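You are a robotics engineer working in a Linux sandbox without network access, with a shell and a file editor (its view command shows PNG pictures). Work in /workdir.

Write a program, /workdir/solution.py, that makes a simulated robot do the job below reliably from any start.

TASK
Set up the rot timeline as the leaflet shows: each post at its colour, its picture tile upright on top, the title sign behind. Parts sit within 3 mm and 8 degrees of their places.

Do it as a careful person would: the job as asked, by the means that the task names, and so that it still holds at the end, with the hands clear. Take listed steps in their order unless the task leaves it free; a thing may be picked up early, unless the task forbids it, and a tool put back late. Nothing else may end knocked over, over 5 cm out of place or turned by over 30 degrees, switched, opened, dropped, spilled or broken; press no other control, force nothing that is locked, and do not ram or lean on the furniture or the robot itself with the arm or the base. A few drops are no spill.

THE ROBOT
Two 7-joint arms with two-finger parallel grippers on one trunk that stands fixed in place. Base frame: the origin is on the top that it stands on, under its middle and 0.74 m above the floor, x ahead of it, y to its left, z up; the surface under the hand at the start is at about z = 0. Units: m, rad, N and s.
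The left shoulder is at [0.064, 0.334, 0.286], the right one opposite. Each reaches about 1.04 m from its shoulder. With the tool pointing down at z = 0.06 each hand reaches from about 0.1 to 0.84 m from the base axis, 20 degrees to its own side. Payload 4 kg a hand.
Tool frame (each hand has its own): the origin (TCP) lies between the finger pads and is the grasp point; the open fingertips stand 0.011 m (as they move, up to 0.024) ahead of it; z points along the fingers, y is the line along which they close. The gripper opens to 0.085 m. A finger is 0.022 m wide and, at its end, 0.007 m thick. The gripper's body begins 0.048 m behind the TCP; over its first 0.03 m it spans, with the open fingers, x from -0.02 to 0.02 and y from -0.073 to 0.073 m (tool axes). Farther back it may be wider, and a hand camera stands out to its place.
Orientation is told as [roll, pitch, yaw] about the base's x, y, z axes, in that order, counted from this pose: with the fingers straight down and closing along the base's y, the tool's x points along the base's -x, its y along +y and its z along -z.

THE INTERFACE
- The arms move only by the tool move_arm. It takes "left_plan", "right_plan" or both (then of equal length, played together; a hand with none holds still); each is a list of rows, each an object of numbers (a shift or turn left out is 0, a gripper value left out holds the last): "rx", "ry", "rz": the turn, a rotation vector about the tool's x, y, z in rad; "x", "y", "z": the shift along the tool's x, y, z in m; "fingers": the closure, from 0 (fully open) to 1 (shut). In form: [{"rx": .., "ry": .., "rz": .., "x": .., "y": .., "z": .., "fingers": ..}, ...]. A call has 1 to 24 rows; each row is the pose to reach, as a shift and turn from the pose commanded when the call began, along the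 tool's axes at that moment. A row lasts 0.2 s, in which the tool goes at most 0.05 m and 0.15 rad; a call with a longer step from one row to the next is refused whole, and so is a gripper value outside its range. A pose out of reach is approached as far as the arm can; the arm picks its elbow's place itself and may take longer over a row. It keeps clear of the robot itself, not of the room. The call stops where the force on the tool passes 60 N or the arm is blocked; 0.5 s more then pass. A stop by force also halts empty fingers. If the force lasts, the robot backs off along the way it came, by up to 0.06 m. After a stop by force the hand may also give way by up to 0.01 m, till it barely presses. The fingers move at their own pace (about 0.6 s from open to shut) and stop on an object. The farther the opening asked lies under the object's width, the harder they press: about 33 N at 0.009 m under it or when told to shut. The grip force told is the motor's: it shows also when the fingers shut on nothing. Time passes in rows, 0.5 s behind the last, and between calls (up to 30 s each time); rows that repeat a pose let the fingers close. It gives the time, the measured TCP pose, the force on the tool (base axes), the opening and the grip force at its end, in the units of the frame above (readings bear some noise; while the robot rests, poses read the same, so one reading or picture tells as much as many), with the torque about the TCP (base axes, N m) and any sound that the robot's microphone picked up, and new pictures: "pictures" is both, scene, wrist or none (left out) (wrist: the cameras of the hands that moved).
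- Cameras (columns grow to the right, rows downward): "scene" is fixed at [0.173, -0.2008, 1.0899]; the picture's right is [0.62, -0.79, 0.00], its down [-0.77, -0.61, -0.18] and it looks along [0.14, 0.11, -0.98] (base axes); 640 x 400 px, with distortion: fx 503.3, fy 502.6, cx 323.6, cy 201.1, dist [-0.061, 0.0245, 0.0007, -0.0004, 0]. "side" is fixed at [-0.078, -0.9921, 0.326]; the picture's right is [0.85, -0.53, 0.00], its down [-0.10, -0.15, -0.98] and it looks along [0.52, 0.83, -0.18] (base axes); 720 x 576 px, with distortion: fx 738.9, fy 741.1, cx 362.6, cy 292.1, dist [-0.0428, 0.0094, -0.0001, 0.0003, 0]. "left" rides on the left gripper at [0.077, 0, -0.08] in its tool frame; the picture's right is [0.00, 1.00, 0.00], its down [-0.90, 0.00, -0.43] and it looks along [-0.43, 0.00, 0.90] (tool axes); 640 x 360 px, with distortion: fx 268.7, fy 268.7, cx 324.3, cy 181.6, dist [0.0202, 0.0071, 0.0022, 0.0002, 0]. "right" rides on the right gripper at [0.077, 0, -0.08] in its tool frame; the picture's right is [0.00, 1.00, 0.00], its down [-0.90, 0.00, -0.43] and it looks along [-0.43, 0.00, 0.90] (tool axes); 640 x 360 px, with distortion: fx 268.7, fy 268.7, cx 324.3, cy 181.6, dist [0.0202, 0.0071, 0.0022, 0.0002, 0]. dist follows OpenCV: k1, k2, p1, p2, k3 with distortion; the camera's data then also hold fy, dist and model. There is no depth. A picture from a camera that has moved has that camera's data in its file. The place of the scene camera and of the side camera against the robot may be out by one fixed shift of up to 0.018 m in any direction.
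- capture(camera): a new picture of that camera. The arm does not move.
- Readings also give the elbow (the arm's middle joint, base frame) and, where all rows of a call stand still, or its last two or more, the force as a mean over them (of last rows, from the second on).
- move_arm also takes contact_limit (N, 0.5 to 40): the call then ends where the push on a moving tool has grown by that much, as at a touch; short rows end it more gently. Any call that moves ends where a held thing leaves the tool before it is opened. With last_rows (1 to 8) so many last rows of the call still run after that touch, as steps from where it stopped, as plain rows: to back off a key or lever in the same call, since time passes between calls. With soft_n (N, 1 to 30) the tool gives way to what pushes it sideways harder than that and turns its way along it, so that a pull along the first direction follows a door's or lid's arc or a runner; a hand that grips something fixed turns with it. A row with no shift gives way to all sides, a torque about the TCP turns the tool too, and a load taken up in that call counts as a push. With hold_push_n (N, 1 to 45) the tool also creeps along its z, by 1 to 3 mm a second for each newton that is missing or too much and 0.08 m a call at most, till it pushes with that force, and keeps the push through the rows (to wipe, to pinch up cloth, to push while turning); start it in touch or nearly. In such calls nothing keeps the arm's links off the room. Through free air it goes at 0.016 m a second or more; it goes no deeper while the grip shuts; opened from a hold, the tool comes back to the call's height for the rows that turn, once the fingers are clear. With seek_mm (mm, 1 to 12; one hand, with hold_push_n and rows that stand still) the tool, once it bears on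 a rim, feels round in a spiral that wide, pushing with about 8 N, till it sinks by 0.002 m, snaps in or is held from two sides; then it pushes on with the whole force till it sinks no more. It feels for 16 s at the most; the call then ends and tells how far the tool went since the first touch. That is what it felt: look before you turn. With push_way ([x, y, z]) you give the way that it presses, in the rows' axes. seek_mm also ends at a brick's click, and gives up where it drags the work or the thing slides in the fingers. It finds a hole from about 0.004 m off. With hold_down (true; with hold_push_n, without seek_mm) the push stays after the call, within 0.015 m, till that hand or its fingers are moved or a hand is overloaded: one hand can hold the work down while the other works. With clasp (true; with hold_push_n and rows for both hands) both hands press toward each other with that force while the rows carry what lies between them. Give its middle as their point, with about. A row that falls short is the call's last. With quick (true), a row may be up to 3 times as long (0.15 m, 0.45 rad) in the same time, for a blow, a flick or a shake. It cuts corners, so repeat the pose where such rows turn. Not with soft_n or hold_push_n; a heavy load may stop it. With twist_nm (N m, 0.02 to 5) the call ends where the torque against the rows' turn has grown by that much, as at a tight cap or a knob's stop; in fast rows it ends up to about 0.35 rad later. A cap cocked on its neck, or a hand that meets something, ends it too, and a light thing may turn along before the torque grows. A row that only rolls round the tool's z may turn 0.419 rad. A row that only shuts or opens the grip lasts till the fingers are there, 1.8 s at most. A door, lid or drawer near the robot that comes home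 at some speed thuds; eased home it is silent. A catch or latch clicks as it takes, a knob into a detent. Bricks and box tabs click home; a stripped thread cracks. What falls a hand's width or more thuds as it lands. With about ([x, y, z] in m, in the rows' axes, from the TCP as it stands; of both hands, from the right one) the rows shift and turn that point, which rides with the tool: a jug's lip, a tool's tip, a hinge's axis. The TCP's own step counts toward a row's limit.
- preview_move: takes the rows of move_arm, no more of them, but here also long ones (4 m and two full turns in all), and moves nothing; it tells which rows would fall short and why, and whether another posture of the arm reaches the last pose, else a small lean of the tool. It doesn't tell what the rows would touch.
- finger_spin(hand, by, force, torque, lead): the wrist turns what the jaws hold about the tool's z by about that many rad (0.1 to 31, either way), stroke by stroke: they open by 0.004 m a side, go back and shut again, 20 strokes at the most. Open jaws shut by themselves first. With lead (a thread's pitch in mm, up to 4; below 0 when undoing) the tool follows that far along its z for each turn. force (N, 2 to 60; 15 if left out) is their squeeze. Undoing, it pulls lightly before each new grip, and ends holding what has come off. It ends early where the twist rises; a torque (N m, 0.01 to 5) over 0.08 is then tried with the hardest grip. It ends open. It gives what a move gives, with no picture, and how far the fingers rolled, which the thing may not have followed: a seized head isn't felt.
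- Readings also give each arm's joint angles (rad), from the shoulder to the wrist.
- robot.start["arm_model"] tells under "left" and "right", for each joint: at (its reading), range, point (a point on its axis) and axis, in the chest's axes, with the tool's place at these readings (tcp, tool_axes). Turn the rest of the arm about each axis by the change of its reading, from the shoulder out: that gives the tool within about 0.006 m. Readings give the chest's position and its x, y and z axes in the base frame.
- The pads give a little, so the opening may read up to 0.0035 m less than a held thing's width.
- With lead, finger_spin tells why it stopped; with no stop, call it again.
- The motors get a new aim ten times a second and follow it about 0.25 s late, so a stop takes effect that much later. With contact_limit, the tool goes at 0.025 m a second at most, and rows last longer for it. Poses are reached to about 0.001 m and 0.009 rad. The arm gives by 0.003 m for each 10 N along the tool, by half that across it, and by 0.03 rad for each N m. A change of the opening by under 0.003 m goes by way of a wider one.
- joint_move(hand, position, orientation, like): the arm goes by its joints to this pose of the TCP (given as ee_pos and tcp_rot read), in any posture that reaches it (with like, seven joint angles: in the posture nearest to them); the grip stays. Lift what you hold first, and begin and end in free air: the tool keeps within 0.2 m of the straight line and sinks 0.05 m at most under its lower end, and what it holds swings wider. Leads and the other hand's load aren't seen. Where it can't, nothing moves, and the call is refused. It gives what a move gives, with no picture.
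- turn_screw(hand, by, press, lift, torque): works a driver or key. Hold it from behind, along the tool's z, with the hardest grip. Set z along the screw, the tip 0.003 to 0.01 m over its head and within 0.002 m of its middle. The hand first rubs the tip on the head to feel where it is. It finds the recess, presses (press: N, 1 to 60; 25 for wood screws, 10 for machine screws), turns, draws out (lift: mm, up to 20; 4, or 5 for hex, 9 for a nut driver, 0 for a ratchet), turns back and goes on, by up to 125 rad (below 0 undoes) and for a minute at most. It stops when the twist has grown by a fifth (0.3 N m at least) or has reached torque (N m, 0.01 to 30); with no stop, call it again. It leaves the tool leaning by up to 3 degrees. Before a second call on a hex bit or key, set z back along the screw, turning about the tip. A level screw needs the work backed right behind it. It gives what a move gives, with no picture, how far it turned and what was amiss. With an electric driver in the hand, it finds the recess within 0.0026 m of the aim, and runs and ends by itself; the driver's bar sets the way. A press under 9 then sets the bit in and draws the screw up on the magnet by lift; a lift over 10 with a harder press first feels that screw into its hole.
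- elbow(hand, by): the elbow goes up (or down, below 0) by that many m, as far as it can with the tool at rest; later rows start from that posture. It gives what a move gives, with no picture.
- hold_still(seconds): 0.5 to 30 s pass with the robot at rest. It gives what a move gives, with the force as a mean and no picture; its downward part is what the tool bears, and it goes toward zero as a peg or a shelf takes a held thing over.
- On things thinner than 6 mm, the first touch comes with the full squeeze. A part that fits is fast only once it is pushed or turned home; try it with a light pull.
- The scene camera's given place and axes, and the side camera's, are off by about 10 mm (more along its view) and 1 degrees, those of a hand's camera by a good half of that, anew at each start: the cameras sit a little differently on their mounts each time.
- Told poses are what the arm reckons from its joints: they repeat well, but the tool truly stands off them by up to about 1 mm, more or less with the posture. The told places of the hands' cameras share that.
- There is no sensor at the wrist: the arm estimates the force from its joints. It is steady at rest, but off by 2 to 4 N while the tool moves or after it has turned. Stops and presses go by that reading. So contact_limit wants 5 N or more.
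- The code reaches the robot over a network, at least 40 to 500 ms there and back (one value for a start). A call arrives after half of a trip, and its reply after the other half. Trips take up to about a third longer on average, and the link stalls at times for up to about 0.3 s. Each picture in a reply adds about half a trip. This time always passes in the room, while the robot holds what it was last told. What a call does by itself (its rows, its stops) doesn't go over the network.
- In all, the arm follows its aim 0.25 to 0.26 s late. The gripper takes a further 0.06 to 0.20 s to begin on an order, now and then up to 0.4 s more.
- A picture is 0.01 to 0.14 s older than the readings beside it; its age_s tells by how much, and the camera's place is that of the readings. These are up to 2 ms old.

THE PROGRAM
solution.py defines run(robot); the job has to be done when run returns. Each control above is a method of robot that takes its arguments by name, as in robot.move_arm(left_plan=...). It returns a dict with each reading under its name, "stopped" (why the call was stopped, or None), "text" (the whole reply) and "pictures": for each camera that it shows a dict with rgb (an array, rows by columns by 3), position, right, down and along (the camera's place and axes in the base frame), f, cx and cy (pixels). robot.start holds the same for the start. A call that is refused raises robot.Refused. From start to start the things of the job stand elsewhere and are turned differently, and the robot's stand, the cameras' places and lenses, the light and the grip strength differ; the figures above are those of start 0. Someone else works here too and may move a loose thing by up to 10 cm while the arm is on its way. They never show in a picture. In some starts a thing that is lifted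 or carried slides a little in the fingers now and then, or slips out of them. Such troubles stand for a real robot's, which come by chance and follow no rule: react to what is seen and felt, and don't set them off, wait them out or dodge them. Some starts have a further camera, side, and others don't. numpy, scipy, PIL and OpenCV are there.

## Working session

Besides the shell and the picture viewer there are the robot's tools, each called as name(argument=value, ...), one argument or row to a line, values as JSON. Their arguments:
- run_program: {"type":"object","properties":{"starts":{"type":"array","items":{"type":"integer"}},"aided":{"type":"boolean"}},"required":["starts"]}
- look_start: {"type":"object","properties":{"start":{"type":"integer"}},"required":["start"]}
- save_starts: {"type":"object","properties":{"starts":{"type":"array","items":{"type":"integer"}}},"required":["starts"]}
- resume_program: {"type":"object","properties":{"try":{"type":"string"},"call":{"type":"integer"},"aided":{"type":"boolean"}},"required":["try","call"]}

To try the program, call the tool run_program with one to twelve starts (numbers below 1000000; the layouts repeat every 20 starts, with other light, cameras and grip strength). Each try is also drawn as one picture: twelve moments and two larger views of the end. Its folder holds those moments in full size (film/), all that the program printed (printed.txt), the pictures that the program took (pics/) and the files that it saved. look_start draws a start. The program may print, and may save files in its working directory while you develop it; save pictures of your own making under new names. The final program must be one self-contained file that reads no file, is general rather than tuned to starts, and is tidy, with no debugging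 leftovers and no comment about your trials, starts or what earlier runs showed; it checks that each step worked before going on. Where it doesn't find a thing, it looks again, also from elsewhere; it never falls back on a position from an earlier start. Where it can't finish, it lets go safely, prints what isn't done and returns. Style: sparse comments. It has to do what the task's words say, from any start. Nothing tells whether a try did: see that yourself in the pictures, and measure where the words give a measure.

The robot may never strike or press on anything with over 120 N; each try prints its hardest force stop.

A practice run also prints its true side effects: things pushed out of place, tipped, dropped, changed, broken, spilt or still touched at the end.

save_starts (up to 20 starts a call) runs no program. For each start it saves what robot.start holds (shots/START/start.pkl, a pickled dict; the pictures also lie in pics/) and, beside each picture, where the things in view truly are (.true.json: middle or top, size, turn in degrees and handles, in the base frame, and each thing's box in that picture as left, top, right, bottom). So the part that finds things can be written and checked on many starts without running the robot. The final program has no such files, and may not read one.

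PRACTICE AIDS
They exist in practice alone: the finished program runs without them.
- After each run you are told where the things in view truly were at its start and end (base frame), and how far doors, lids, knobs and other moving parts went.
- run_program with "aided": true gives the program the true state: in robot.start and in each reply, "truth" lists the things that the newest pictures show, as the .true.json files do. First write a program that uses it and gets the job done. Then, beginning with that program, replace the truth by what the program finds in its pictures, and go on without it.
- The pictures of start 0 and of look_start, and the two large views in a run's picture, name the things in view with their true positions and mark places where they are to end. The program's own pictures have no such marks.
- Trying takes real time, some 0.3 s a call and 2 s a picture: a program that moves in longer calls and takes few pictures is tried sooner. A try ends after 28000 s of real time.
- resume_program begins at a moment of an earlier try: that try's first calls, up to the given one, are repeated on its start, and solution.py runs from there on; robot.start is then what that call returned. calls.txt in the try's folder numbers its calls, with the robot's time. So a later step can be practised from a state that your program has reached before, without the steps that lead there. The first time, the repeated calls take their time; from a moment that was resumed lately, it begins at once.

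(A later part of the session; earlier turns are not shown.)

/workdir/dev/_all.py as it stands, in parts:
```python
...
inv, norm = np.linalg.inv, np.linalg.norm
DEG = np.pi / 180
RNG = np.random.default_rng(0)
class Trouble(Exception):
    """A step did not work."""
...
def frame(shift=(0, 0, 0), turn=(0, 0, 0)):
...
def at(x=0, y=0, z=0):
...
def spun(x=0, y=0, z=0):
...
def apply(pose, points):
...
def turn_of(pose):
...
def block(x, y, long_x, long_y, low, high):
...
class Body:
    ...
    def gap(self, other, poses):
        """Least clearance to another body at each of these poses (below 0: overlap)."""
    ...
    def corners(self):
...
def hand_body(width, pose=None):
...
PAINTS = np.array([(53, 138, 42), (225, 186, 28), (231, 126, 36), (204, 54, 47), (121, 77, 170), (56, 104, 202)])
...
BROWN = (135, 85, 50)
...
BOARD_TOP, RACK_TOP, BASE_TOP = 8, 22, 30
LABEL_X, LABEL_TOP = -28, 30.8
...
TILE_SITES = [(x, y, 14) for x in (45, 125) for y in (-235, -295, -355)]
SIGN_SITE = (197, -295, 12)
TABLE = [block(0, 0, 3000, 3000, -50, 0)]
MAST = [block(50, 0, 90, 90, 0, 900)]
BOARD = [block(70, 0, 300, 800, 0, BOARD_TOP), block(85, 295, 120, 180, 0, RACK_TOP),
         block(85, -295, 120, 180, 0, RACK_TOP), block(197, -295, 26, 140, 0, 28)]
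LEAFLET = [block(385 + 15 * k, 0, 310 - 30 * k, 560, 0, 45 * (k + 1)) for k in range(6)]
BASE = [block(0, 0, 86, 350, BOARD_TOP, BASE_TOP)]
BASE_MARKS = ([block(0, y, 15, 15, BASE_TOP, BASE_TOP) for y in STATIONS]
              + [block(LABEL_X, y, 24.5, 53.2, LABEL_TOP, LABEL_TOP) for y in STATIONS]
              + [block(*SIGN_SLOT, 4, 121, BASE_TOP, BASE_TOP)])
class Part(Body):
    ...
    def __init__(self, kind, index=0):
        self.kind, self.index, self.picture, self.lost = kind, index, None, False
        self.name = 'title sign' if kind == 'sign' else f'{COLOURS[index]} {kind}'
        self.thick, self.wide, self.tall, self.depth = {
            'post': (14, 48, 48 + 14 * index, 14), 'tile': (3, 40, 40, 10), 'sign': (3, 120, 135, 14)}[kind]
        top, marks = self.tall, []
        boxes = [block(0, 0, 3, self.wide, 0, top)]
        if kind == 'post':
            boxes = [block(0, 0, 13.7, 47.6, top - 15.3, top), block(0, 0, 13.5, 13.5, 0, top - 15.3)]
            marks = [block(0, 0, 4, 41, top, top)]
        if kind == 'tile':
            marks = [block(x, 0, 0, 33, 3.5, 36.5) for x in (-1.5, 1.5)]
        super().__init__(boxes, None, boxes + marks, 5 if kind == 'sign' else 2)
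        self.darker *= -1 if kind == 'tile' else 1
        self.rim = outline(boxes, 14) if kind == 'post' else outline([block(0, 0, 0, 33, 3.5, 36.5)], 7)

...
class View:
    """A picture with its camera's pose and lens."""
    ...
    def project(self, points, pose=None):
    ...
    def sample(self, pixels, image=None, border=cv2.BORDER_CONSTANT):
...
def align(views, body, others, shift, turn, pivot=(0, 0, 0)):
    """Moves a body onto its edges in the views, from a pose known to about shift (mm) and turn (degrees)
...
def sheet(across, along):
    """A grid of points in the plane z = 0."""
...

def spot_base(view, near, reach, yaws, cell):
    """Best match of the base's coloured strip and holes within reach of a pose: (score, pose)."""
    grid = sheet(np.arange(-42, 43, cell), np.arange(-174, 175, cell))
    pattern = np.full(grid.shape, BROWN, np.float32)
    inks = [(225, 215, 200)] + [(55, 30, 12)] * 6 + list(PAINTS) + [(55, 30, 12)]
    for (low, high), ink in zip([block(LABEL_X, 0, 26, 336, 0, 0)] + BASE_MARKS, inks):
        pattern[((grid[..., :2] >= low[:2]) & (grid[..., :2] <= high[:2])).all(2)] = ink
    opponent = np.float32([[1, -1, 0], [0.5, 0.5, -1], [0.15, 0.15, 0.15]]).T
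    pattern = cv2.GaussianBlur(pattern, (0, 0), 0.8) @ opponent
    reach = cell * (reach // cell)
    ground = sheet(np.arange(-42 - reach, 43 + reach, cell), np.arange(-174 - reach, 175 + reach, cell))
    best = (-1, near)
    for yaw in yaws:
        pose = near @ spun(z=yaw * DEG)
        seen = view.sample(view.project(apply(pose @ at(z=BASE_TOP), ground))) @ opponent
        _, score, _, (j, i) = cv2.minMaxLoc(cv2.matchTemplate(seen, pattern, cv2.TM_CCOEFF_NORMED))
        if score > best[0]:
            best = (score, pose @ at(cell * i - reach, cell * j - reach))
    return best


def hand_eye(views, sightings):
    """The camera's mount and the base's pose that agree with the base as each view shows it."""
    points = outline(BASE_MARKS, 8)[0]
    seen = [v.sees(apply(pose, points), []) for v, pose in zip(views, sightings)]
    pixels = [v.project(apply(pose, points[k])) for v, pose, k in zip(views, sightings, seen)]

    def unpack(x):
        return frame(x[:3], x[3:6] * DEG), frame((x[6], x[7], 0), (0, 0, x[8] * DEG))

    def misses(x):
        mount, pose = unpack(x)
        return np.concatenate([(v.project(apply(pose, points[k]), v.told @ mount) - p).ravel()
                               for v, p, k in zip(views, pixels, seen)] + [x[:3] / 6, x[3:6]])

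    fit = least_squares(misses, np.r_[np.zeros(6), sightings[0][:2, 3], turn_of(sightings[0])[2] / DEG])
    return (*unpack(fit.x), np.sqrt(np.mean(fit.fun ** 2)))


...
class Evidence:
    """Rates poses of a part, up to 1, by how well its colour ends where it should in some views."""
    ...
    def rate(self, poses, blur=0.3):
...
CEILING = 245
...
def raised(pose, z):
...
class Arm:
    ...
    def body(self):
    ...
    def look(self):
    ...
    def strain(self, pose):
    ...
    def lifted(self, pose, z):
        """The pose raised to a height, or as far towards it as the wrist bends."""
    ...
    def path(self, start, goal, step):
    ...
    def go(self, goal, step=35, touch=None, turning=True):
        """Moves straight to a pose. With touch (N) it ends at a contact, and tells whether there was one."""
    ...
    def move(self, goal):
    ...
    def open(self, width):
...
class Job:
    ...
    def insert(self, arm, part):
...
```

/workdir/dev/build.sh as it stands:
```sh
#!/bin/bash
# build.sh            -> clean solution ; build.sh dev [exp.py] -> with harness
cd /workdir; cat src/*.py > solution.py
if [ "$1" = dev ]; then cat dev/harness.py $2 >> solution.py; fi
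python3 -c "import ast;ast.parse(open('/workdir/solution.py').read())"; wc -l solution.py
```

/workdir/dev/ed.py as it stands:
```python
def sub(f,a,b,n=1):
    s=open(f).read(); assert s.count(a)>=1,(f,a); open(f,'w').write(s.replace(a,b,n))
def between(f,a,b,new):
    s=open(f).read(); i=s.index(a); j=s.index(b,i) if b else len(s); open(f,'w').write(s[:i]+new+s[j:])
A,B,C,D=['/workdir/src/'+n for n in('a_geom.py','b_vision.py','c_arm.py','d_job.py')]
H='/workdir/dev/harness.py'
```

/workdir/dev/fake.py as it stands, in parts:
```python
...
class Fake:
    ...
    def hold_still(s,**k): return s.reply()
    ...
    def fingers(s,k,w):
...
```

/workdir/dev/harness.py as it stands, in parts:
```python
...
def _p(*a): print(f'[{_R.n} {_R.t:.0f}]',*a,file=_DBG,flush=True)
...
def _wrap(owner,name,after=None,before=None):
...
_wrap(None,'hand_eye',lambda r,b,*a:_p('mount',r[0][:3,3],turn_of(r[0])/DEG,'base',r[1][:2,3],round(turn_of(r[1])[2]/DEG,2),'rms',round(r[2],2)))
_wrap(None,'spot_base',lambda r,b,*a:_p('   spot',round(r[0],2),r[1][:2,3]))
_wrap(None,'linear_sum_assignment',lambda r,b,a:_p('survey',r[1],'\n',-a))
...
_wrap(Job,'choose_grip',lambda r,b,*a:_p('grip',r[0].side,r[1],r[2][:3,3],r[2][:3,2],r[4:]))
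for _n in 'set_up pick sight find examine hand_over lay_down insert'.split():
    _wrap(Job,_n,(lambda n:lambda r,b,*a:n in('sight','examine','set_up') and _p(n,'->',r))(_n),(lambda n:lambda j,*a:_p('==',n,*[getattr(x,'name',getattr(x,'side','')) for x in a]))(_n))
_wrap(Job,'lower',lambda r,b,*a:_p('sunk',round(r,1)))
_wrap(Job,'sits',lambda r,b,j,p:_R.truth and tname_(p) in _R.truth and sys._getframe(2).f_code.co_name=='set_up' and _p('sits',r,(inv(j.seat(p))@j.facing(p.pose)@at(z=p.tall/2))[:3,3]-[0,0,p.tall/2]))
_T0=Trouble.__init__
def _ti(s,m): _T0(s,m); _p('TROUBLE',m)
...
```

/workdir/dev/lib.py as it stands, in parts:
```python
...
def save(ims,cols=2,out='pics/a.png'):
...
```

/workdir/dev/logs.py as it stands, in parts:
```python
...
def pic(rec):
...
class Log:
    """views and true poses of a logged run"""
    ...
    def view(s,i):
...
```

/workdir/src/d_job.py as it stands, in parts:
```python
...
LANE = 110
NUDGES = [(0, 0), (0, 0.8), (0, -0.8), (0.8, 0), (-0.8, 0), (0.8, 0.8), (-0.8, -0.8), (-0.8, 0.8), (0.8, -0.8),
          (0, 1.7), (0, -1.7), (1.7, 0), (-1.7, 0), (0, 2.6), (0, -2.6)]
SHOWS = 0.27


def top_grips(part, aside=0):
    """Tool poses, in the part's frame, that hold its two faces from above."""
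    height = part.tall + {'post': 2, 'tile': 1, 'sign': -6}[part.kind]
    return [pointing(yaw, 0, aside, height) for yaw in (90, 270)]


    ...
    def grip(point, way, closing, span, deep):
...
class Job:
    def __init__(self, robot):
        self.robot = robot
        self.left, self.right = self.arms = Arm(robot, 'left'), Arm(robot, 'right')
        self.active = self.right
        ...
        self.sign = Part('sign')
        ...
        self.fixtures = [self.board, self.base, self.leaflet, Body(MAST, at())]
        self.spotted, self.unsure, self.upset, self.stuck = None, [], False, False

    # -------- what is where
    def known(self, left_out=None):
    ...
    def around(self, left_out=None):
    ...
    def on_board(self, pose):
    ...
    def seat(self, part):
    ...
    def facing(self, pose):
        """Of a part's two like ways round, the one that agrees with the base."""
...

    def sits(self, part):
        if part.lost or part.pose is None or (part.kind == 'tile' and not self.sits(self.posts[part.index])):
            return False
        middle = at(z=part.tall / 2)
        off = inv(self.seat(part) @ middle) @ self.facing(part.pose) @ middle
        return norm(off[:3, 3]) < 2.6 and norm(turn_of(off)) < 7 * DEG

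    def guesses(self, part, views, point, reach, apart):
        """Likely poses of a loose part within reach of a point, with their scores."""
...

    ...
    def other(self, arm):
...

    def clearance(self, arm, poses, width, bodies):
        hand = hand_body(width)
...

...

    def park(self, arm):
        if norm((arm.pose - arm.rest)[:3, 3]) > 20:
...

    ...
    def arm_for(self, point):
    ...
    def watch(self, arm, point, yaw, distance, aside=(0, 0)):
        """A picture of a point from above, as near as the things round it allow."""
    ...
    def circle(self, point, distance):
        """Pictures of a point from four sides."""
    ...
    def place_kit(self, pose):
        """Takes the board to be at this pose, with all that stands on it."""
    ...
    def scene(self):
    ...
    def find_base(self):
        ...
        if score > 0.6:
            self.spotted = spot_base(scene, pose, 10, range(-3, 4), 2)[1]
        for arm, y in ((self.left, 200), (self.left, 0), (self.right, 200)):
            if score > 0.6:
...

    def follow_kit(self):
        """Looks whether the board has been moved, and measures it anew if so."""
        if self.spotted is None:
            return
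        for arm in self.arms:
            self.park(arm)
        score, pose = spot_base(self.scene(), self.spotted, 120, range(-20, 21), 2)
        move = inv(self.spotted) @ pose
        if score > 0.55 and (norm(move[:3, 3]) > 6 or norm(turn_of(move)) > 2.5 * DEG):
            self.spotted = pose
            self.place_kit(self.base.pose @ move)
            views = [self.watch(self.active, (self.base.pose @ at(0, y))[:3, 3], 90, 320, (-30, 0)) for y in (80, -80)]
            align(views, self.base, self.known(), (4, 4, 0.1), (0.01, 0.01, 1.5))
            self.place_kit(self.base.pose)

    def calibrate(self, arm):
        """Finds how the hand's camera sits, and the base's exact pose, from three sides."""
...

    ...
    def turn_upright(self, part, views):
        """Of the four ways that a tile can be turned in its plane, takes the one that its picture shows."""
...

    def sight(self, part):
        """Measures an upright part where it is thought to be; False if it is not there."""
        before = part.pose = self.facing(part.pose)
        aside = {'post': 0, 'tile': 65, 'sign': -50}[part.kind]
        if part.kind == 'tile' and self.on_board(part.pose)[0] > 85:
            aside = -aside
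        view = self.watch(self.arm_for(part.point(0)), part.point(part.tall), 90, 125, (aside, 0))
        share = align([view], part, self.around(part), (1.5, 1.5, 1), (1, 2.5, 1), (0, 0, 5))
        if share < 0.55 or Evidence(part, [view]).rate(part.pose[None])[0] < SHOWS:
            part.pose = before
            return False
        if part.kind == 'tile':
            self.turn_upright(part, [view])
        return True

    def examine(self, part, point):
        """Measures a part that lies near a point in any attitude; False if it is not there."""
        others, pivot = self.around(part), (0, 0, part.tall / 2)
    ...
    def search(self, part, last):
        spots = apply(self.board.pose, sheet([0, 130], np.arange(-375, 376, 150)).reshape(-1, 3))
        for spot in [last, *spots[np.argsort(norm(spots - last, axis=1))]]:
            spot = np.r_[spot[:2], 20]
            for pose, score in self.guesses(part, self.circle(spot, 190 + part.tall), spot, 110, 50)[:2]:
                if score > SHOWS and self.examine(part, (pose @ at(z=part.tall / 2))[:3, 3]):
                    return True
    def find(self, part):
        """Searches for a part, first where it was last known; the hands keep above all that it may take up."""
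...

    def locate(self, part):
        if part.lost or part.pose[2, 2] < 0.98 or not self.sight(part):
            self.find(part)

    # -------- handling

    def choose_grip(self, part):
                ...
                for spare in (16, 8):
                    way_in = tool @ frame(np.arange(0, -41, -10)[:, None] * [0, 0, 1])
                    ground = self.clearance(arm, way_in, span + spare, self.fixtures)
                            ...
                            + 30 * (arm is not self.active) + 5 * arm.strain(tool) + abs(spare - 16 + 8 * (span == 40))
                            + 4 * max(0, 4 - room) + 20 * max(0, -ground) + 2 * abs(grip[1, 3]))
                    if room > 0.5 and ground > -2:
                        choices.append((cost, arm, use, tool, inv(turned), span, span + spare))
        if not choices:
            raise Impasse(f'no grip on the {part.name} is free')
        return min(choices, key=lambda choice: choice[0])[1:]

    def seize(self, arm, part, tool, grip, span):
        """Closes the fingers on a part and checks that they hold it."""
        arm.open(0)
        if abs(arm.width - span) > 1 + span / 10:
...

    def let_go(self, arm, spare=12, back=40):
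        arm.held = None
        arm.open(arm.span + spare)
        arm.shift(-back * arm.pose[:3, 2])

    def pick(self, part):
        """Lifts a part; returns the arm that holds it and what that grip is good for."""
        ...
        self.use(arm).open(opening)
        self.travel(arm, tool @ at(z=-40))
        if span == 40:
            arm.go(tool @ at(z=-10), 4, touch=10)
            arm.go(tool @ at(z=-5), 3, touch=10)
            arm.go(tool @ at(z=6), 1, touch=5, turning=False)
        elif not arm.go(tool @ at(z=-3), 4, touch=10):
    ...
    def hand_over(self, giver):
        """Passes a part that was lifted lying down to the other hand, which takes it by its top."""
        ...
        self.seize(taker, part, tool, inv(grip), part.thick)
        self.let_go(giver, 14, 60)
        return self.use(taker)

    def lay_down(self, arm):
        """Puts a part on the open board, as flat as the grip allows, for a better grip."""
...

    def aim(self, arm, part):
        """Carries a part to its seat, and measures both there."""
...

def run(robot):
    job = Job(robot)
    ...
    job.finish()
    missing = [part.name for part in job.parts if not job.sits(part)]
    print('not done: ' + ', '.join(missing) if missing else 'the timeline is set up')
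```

```bash
cd /workdir && rm -rf /tmp/src_011 && cp -r src /tmp/src_011 && python3 - <<'E'
import sys; sys.path.insert(0,'dev')
from ed import *

# ---- geometry
sub(A,"""        self.kind, self.index, self.picture, self.lost = kind, index, None, False
""","""        self.kind, self.index, self.picture = kind, index, None
        self.lost, self.done, self.failures = False, False, 0
""")
sub(A,"""        self.thick, self.wide, self.tall, self.depth = {
            'post': (14, 48, 48 + 14 * index, 14), 'tile': (3, 40, 40, 10), 'sign': (3, 120, 135, 14)}[kind]
""","""        self.thick, self.wide, self.tall, self.depth, self.standoff = {
            'post': (14, 48, 48 + 14 * index, 14, 40), 'tile': (3, 40, 40, 10, 40), 'sign': (3, 120, 135, 14, 65)}[kind]
""")
sub(A,"SIGN_SITE = (197, -295, 12)\n","SIGN_SITE, SIGN_RACK_TOP = (197, -295, 12), 28\n")
sub(A,"block(197, -295, 26, 140, 0, 28)]","block(197, -295, 26, 140, 0, SIGN_RACK_TOP)]")

# ---- vision
between(B,"def spot_base(","def hand_eye(",'''def top_view(view, pose, half, cell):
    """The plane of a pose as if seen from above, out to half its size either way."""
    return view.sample(view.project(apply(pose, sheet(*[np.arange(-h, h + 1, cell) for h in half]))))


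def spot(view, pattern, half, cell, near, reach, yaws):
    """Best match of a top view within reach of a pose: (score, pose)."""
    opponent = np.float32([[1, -1, 0], [0.5, 0.5, -1], [0.15, 0.15, 0.15]]).T
    reach, best = cell * (reach // cell), (-1, near)
    for yaw in yaws:
        pose = near @ spun(z=yaw * DEG)
        seen = top_view(view, pose, np.add(half, reach), cell)
        match = cv2.matchTemplate(seen @ opponent, pattern @ opponent, cv2.TM_CCOEFF_NORMED)
        _, score, _, (j, i) = cv2.minMaxLoc(match)
        if score > best[0]:
            best = (score, pose @ at(cell * i - reach, cell * j - reach))
    return best


def spot_base(view, near, reach, yaws, cell):
    """Best match of the base's coloured strip and holes within reach of a pose: (score, pose)."""
    grid = sheet(np.arange(-42, 43, cell), np.arange(-174, 175, cell))
    pattern = np.full(grid.shape, BROWN, np.float32)
    inks = [(225, 215, 200)] + [(55, 30, 12)] * 6 + list(PAINTS) + [(55, 30, 12)]
    for (low, high), ink in zip([block(LABEL_X, 0, 26, 336, 0, 0)] + BASE_MARKS, inks):
        pattern[((grid[..., :2] >= low[:2]) & (grid[..., :2] <= high[:2])).all(2)] = ink
    pattern = cv2.GaussianBlur(pattern, (0, 0), 0.8)
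    score, pose = spot(view, pattern, (42, 174), cell, near @ at(z=BASE_TOP), reach, yaws)
    return score, pose @ at(z=-BASE_TOP)


''')
E
cd dev && cat > t7.py <<'E'
from logs import *
import time
HALF=(160,410); MID=at(70,0,8)
for run in sys.argv[1:]:
    L=Log(run); S=[i for i,r in enumerate(L.L) if r[0]=='capture' and r[1]['camera']=='scene']
    V=[View(pic(L.L[i])[1]) for i in S]
    sc,P=spot_base(V[0],at(350),400,range(-90,91,3),4); P=spot_base(V[0],P,10,range(-3,4),2)[1]
    pat=top_view(V[0],P@MID,HALF,3); out=[]
    V.append(View({**L.L[0][2]['pictures']['scene'],'rgb':cv2.imdecode(L.L[0][2]['pictures']['scene']['rgb'],1)}))
    for v in V[1:]:
        t=time.time(); s,Q=spot(v,pat,HALF,3,P@MID,120,range(-20,21)); M=inv(P@MID)@Q
        out.append((round(s,2),*M[:2,3].round().tolist(),round(float(turn_of(M)[2]/DEG))))
    print(run,round(sc,2),out[-7:],round(time.time()-t,1))
save([np.uint8(v.image.clip(0,255)) for v in (V[0],V[-2])]+[np.uint8(top_view(v,P@MID,HALF,1.3).clip(0,255)) for v in (V[0],V[-2])],2)
E
python3 t7.py 011_start1 011_start2 011_start9 011_start12 011_start14 011_start6
```

```text
011_start1 0.93 [(0.93, 0.0, -0.0, 0), (0.88, 0.0, -0.0, 0), (0.88, 0.0, -0.0, 0), (1.0, 0.0, -0.0, 0)] 0.5
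011_start2 0.93 [(0.61, 0.0, 0.0, 0), (0.61, 0.0, 0.0, 0), (0.61, 0.0, 0.0, 0), (0.61, 0.0, 0.0, 0), (0.61, 0.0, 0.0, 0), (0.61, 0.0, 0.0, 0), (0.99, 0.0, 0.0, 0)] 0.5
011_start9 0.94 [(0.76, -0.0, 0.0, 0), (0.76, -0.0, 0.0, 0), (0.76, -0.0, 0.0, 0), (0.76, -0.0, 0.0, 0), (0.76, -0.0, 0.0, 0), (0.76, -0.0, 0.0, 0), (0.99, -0.0, 0.0, 0)] 0.4
011_start12 0.94 [(0.71, -0.0, 0.0, 0), (0.71, -0.0, 0.0, 0), (0.71, -0.0, 0.0, 0), (0.71, -0.0, 0.0, 0), (0.71, -0.0, 0.0, 0), (0.71, -0.0, 0.0, 0), (1.0, -0.0, 0.0, 0)] 0.5
011_start14 0.92 [(0.68, -0.0, 0.0, 0), (0.68, -0.0, 0.0, 0), (0.68, -0.0, 0.0, 0), (0.68, -0.0, 0.0, 0), (0.68, -0.0, 0.0, 0), (0.68, -0.0, 0.0, 0), (0.99, -0.0, 0.0, 0)] 0.5
011_start6 0.96 [(0.7, 0.0, 0.0, 0), (0.78, 0.0, 0.0, 0), (0.78, 0.0, 0.0, 0), (0.73, 0.0, 0.0, 0), (0.73, 0.0, 0.0, 0), (0.73, 0.0, 0.0, 0), (0.83, 0.0, 0.0, 0)] 0.4
```

View /workdir/pics/a.png

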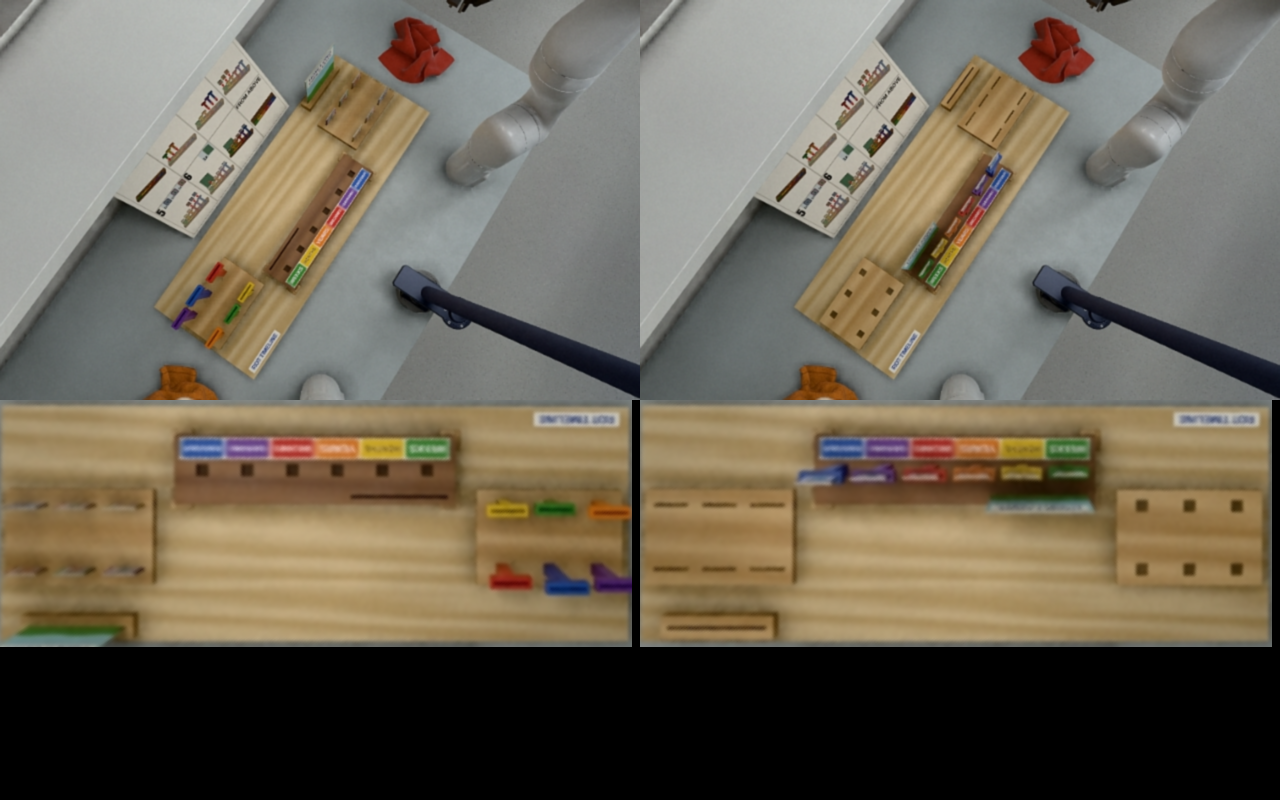

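```bash
cd /workdir && python3 - <<'E'
import sys; sys.path.insert(0,'dev')
from ed import *
sub(A,"LEAFLET = [","BOARD_MIDDLE, BOARD_HALF = at(70, 0, BOARD_TOP), (159, 411)\nLEAFLET = [")
sub(D,"{'post': 2, 'tile': 1, 'sign': -6}","{'post': 2, 'tile': 1, 'sign': -26}")
sub(D,"        self.spotted, self.unsure, self.upset, self.stuck = None, [], False, False\n",
"        self.spotted, self.pattern, self.unsure, self.upset, self.stuck = None, None, [], False, False\n")
between(D,"    def sits(self","    def guesses(",'''    def sits(self, part):
        middle = at(z=part.tall / 2)
        off = inv(self.seat(part) @ middle) @ self.facing(part.pose) @ middle
        return norm(off[:3, 3]) < 2.5 and norm(turn_of(off)) < 7 * DEG

''')
between(D,"    def clearance(","    def park(",'''    def clearance(self, arm, poses, width, bodies, sag=0):
        hand = hand_body(width)
        gaps = [hand.gap(body, poses).min() for body in bodies]
        if arm.held:
            gaps += [arm.held.gap(body, at(z=-sag) @ poses @ arm.grip).min() for body in bodies]
        return min(gaps)

    def leg(self, arm, start, end):
        """The two poses raised to the lowest height at which the way between them is clear, or None."""
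        bodies = self.around(arm.held) + self.unsure + [self.other(arm).body()]
        for z in [*np.arange(max(start[2, 3], end[2, 3]), CEILING, 6), CEILING]:
            ends = arm.lifted(start, z), arm.lifted(end, z)
            if self.clearance(arm, np.r_[ends[:1], arm.path(*ends, 8)], arm.width, bodies, 6) > 6:
                return ends

    def route(self, arm, goal, via=()):
        """Poses that lead to a goal by some points on the board, or else by the open lane; None if no way is clear."""
        def over(point, pose):
            return at(*((self.board.pose @ at(*point))[:3, 3] - pose[:3, 3])) @ pose

        for stops in ([over(point, goal) for point in via],
                      [over((LANE, self.on_board(pose)[1]), goal) for pose in (arm.pose, goal)],
                      [over((LANE, 0), pose) for pose in (arm.pose, goal)]):
            route = [arm.pose]
            for stop in stops + [goal]:
                route += self.leg(arm, route[-1], stop) or ()
            if len(route) == 2 * len(stops) + 3:
                return route[1:] + [goal]

    def travel(self, arm, goal, via=()):
        route = self.route(arm, goal, via)
        if not route:
            raise Trouble(f'no clear way for the {arm.side} hand')
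        for pose in route:
            arm.move(pose)

''')
sub(D,"""            self.spotted = spot_base(scene, pose, 10, range(-3, 4), 2)[1]
""","""            self.spotted = spot_base(scene, pose, 10, range(-3, 4), 2)[1] @ BOARD_MIDDLE
            self.pattern = top_view(scene, self.spotted, BOARD_HALF, 3)
""")
between(D,"    def follow_kit(","    def calibrate(",'''    def follow_kit(self):
        """Looks whether the board has been moved, and measures it anew if so."""
        if self.spotted is None:
            return
        score, pose = spot(self.scene(), self.pattern, BOARD_HALF, 3, self.spotted, 120, range(-20, 21))
        if score < 0.4 or np.allclose(pose, self.spotted):
            return
        before = self.board.pose
        self.place_kit(before @ BOARD_MIDDLE @ inv(self.spotted) @ pose @ inv(BOARD_MIDDLE))
        views = [self.watch(self.active, (self.base.pose @ at(0, y))[:3, 3], 90, 320, (-30, 0)) for y in (80, -80)]
        if align(views, self.base, self.known(), (4, 4, 0.1), (0.01, 0.01, 1.5)) > 0.5:
            self.spotted, before = pose, self.base.pose
        self.place_kit(before)

''')
between(D,"    def sight(","    def examine(",'''    def sight(self, part):
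        """Measures an upright part where it is thought to be, from a second side if need be; False if not there."""
        before = part.pose = self.facing(part.pose)
        arm, side = self.arm_for(part.point(0)), -1 if self.on_board(before)[0] > 85 else 1
        distance, looks = {'post': (125, [[0], [40]]), 'tile': (125, [[65], [-65]]),
                           'sign': (170, [[60, -60], [90, -40]])}[part.kind]
        for asides in looks:
            views = [self.watch(arm, part.point(part.tall), 90, distance, (side * x, 0)) for x in asides]
            share = align(views, part, self.around(part), (1.5, 1.5, 1), (1, 2.5, 1), (0, 0, 5))
            if share > 0.55 and Evidence(part, views).rate(part.pose[None])[0] > SHOWS:
                if part.kind == 'tile':
                    self.turn_upright(part, views)
                return True
            part.pose = before
        return False

''')
sub(D,"""        for spot in [last, *spots[np.argsort(norm(spots - last, axis=1))]]:
            spot = np.r_[spot[:2], 20]
            for pose, score in self.guesses(part, self.circle(spot, 190 + part.tall), spot, 110, 50)[:2]:
""","""        for point in [last, *points[np.argsort(norm(points - last, axis=1))]]:
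            point = np.r_[point[:2], 20]
            for pose, score in self.guesses(part, self.circle(point, 190 + part.tall), point, 110, 50)[:2]:
""")
sub(D,"        spots = apply(self.board.pose","        points = apply(self.board.pose")
between(D,"    def locate(","    # -------- handling",'''    def locate(self, part):
        if part.lost or part.pose[2, 2] < 0.98 or not self.sight(part):
            part.done = False
            self.find(part)

''')
sub(D,"way_in = tool @ frame(np.arange(0, -41, -10)[:, None] * [0, 0, 1])","way_in = tool @ frame(np.linspace(0, part.standoff, 6)[:, None] * [0, 0, -1])")
sub(D,"""+ 20 * max(0, -ground) + 2 * abs(grip[1, 3]))""","""+ 20 * max(0, -ground) + 2 * abs(grip[1, 3])
                            + RNG.uniform(0, 10) * part.failures)""")
sub(D,"""    def let_go(self, arm, spare=12, back=40):
        arm.held = None
        arm.open(arm.span + spare)
        arm.shift(-back * arm.pose[:3, 2])
""","""    def let_go(self, arm, spare=12):
        \"\"\"Lets the part come to rest between slack fingers, then opens them and draws back.\"\"\"
        part, arm.held = arm.held, None
        arm.open(arm.span + 3.2)
        self.robot.hold_still(seconds=1)
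        arm.open(arm.span + spare)
        arm.shift(-part.standoff * arm.pose[:3, 2])
""")
sub(D,"        self.travel(arm, tool @ at(z=-40))\n","        self.travel(arm, tool @ at(z=-part.standoff))\n")
sub(D,"""        if span == 40:
            tool = tool @ at(z=(inv(tool) @ arm.pose)[2, 3])
""","""        if span == 40:
            tool = tool @ at(z=(inv(tool) @ arm.pose)[2, 3])
            arm.shift((0, 0, 0.8))
""")
sub(D,"""        self.let_go(giver, 14, 60)
""","""        self.let_go(giver, 14)
        giver.shift(-20 * giver.pose[:3, 2])
""")
sub(D,"""        if not choices:
            raise Trouble(f'no room to lay the {part.name} down')
        self.travel(arm, min(choices, key=lambda choice: choice[0])[1])
        arm.shift((0, 0, -18), 1.5, touch=5)
        self.let_go(arm, 30)
        part.lost = True
""","""        for _, tool in sorted(choices, key=lambda choice: choice[0]):
            if self.route(arm, tool):
                self.travel(arm, tool)
                break
        self.put_down(arm)

    def put_down(self, arm):
        part = arm.held
        arm.shift((0, 0, -3 - apply(part.pose, part.corners())[..., 2].min()), 2, touch=5)
        part.lost = True
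        self.let_go(arm, 30)
""")
between(D,"    def aim(","def run(",'''    def carry(self, arm, hover):
        """Takes the held part along the open lane to a pose, whichever way round is easier for the arm."""
        part = arm.held
        arm.grip = min((arm.grip, arm.grip @ spun(z=np.pi)), key=lambda grip: arm.strain(hover @ inv(grip)))
        tool = hover @ inv(arm.grip) @ at(x=-40 * (part.kind == 'tile'))
        here, there = self.on_board(arm.pose)[1], self.on_board(tool)[1]
        lane = 85 if abs(here) > 200 and part is not self.sign else LANE
        self.travel(arm, tool, [(lane, here), (LANE, there)] if abs(here - there) > 60 else ())

    def aim(self, arm):
        """Brings the held part near its seat and measures both there; False if the seat is not seen."""
        part = arm.held
        self.carry(arm, self.seat(part) @ (at(24, 0, part.depth + 15) if part is self.sign else at(z=part.depth + 26)))
        view = arm.look()
        slide = {'post': (0.4, 4), 'tile': (0.4, 0.3), 'sign': (1.5, 4)}[part.kind]
        align([view], part, [], (0.5, *slide), (0.25, 0.3, 0.2), (0, 0, part.tall - 10))
        arm.grip = inv(arm.pose) @ part.pose
        if part.kind == 'tile':
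            holder = self.posts[part.index]
            shift, turn, pivot = (1, 1, 0.5), (0.3, 0.3, 1.5), (0, 0, holder.tall)
        else:
            holder = self.base
            shift, turn, pivot = (1.5, 1.5, 0.6), (0.1, 0.1, 0.3), (0, self.on_board(part.pose)[1], BASE_TOP)
        before = holder.pose
        share = align([view], holder, self.around(holder), shift, turn, pivot)
        if share < 0.6:
            holder.pose = before
        return share > 0.45

    def lower(self, arm, rim, depth):
        """Lowers the held part until it touches; tells how far its foot then is under the rim."""
        part = arm.held
        for height, step in ((8, 4), (4, 4), (-depth - 4, 1.5)):
            if arm.go(rim @ at(z=height) @ inv(arm.grip), step, touch=6, turning=height > 0):
                break
        return rim[2, 3] - part.pose[2, 3]

    def sink(self, arm, seat, depth):
        """Sets the held part into an opening, feeling round for it if need be, and lets go; False if it won't go in."""
        part = arm.held
        rim = frame((seat @ at(z=depth))[:3, 3], turn_of(seat) * [0, 0, 1])
        self.travel(arm, rim @ at(z=15) @ inv(arm.grip))
        for attempt, (x, y) in enumerate(NUDGES):
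            sunk = self.lower(arm, rim @ at(x, y), depth)
            if sunk > 3.5:
                if sunk < depth - 1.5:
                    arm.shift((0, 0, sunk - depth - 3), 1.5, touch=10)
                part.pose = raised(part.pose, seat[2, 3])
                self.let_go(arm)
                return True
            arm.shift((0, 0, 12 + 8 * (attempt == 0)))
            if attempt == 0:
                # A touch beside the opening tells how far the part has slid in the fingers.
                arm.shift(-4.5 * rim[:3, 0])
                arm.shift((0, 0, -24), 1.5, touch=7)
                arm.grip = inv(arm.pose) @ raised(part.pose, rim[2, 3])
                arm.shift((0, 0, 12))
        return False

    def insert(self, arm):
        part = arm.held
        for _ in range(2):
            if self.aim(arm) and self.sink(arm, self.seat(part), part.depth):
                return
            self.follow_kit()
        if part.kind == 'tile':
            self.posts[part.index].done = False
        raise Trouble(f'the {part.name} does not go in')

    def put_back(self, arm):
        """Frees the hand: the sign goes back into its rack, anything else onto the board."""
        arm.shift((0, 0, np.clip(CEILING - arm.pose[2, 3], 0, 15)))
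        if arm.held is self.sign:
            site = self.board.pose @ at(*SIGN_SITE)
            self.carry(self.use(arm), site @ at(z=32))
            self.sink(arm, site, SIGN_RACK_TOP - SIGN_SITE[2])
        if arm.held:
            self.lay_down(self.use(arm))

    def withdraw(self):
        """After a step that failed, draws the hands back and puts down what they hold."""
        if not self.stuck:
            return
        for arm in sorted(self.arms, key=lambda arm: arm.held is not None):
            if arm.held:
                self.put_back(arm)
            elif arm.pose[2, 3] < 190:
                arm.shift(-50 * arm.pose[:3, 2])
        self.stuck = False

    def set_up(self, part):
        """Brings a part to its seat and sees that it sits there; of a part that is done, sees that it still stands."""
        for tries_left in range(TRIES, -1, -1):
            try:
                self.withdraw()
                self.locate(part)
                if part.kind == 'tile' and not self.posts[part.index].done:
                    return
                part.done = part.done or self.sits(part)
                if part.done or not tries_left:
                    return
                arm, use = self.pick(part)
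                if use == 'lay':
                    self.lay_down(arm)
                else:
                    self.insert(self.hand_over(arm) if use == 'pass' else arm)
            except (Trouble, self.robot.Refused) as trouble:
                print(trouble)
                self.stuck = self.upset = True
                part.failures += 1
                if isinstance(trouble, Impasse):
                    return

    def build(self):
        """Sets up the posts, the tiles and the sign in turn. After an upset it looks over what stands already."""
        for _ in range(6):
            groups = [[part for part in group if not part.done] for group in (self.posts, self.tiles, [self.sign])]
            self.upset = False
            for part in next(filter(None, groups), []):
                self.set_up(part)
            for part in self.parts if self.upset else []:
                if part.done and not (part.kind == 'post' and self.tiles[part.index].done):
                    self.set_up(part)

    def finish(self):
        for _ in range(3):
            try:
                self.withdraw()
                for arm in self.arms:
                    self.park(arm)
                return
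            except (Trouble, self.robot.Refused) as trouble:
                print(trouble)
                self.stuck = True
        for arm in self.arms:
            if arm.held:
                self.put_down(arm)


''')
sub(D,"if not job.sits(part)]","if not part.done]")
sub(D,"SHOWS = 0.27\n","SHOWS = 0.27  # the least rating of a part that is really there\nTRIES = 8\n")
sub(H,"for _n in 'set_up pick sight find examine hand_over lay_down insert'.split():","for _n in 'set_up pick sight find examine hand_over lay_down insert put_back follow_kit'.split():")
sub(H,"*[getattr(x,'name',getattr(x,'side','')) for x in a]","*[getattr(x,'name',getattr(x,'side','')) for x in a],n=='insert' and a[0].held.name or ''")
sub(H,"_wrap(None,'spot_base',","_wrap(None,'spot',")
sub(H,"_T0=Trouble","""def _sc(r,b,j,arm):
    s,P=spot(j.scene(),j.pattern,BOARD_HALF,3,j.spotted,120,range(-20,21)); _p('   scenecheck',round(s,2),(inv(j.spotted)@P)[:2,3].round())
_SCENE=False
_wrap(Job,'aim',lambda *a:_SCENE and _sc(*a))
_T0=Trouble""")
E
grep -n "spot\b" src/d_job.py; cd dev && (timeout 550 python3 fake.py 1 | tail -5 & timeout 550 python3 fake.py 2 "{'red post':[200],'orange tile':[300]}" | tail -8; wait)
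```

```text
209:        score, pose = spot(self.scene(), self.pattern, BOARD_HALF, 3, self.spotted, 120, range(-20, 21))
the timeline is set up
cpu 70 calls 401 time 347
seed 1 [240. -10.] bad [] hits []
the red post slipped out
the orange tile slipped out
the timeline is set up
cpu 152 calls 544 time 460
seed 2 [290. -60.] bad [] hits []
```

```bash
cd /workdir && echo "_SCENE=True" > dev/exp_scene.py && dev/build.sh dev dev/exp_scene.py
```

```text
1315 solution.py
```

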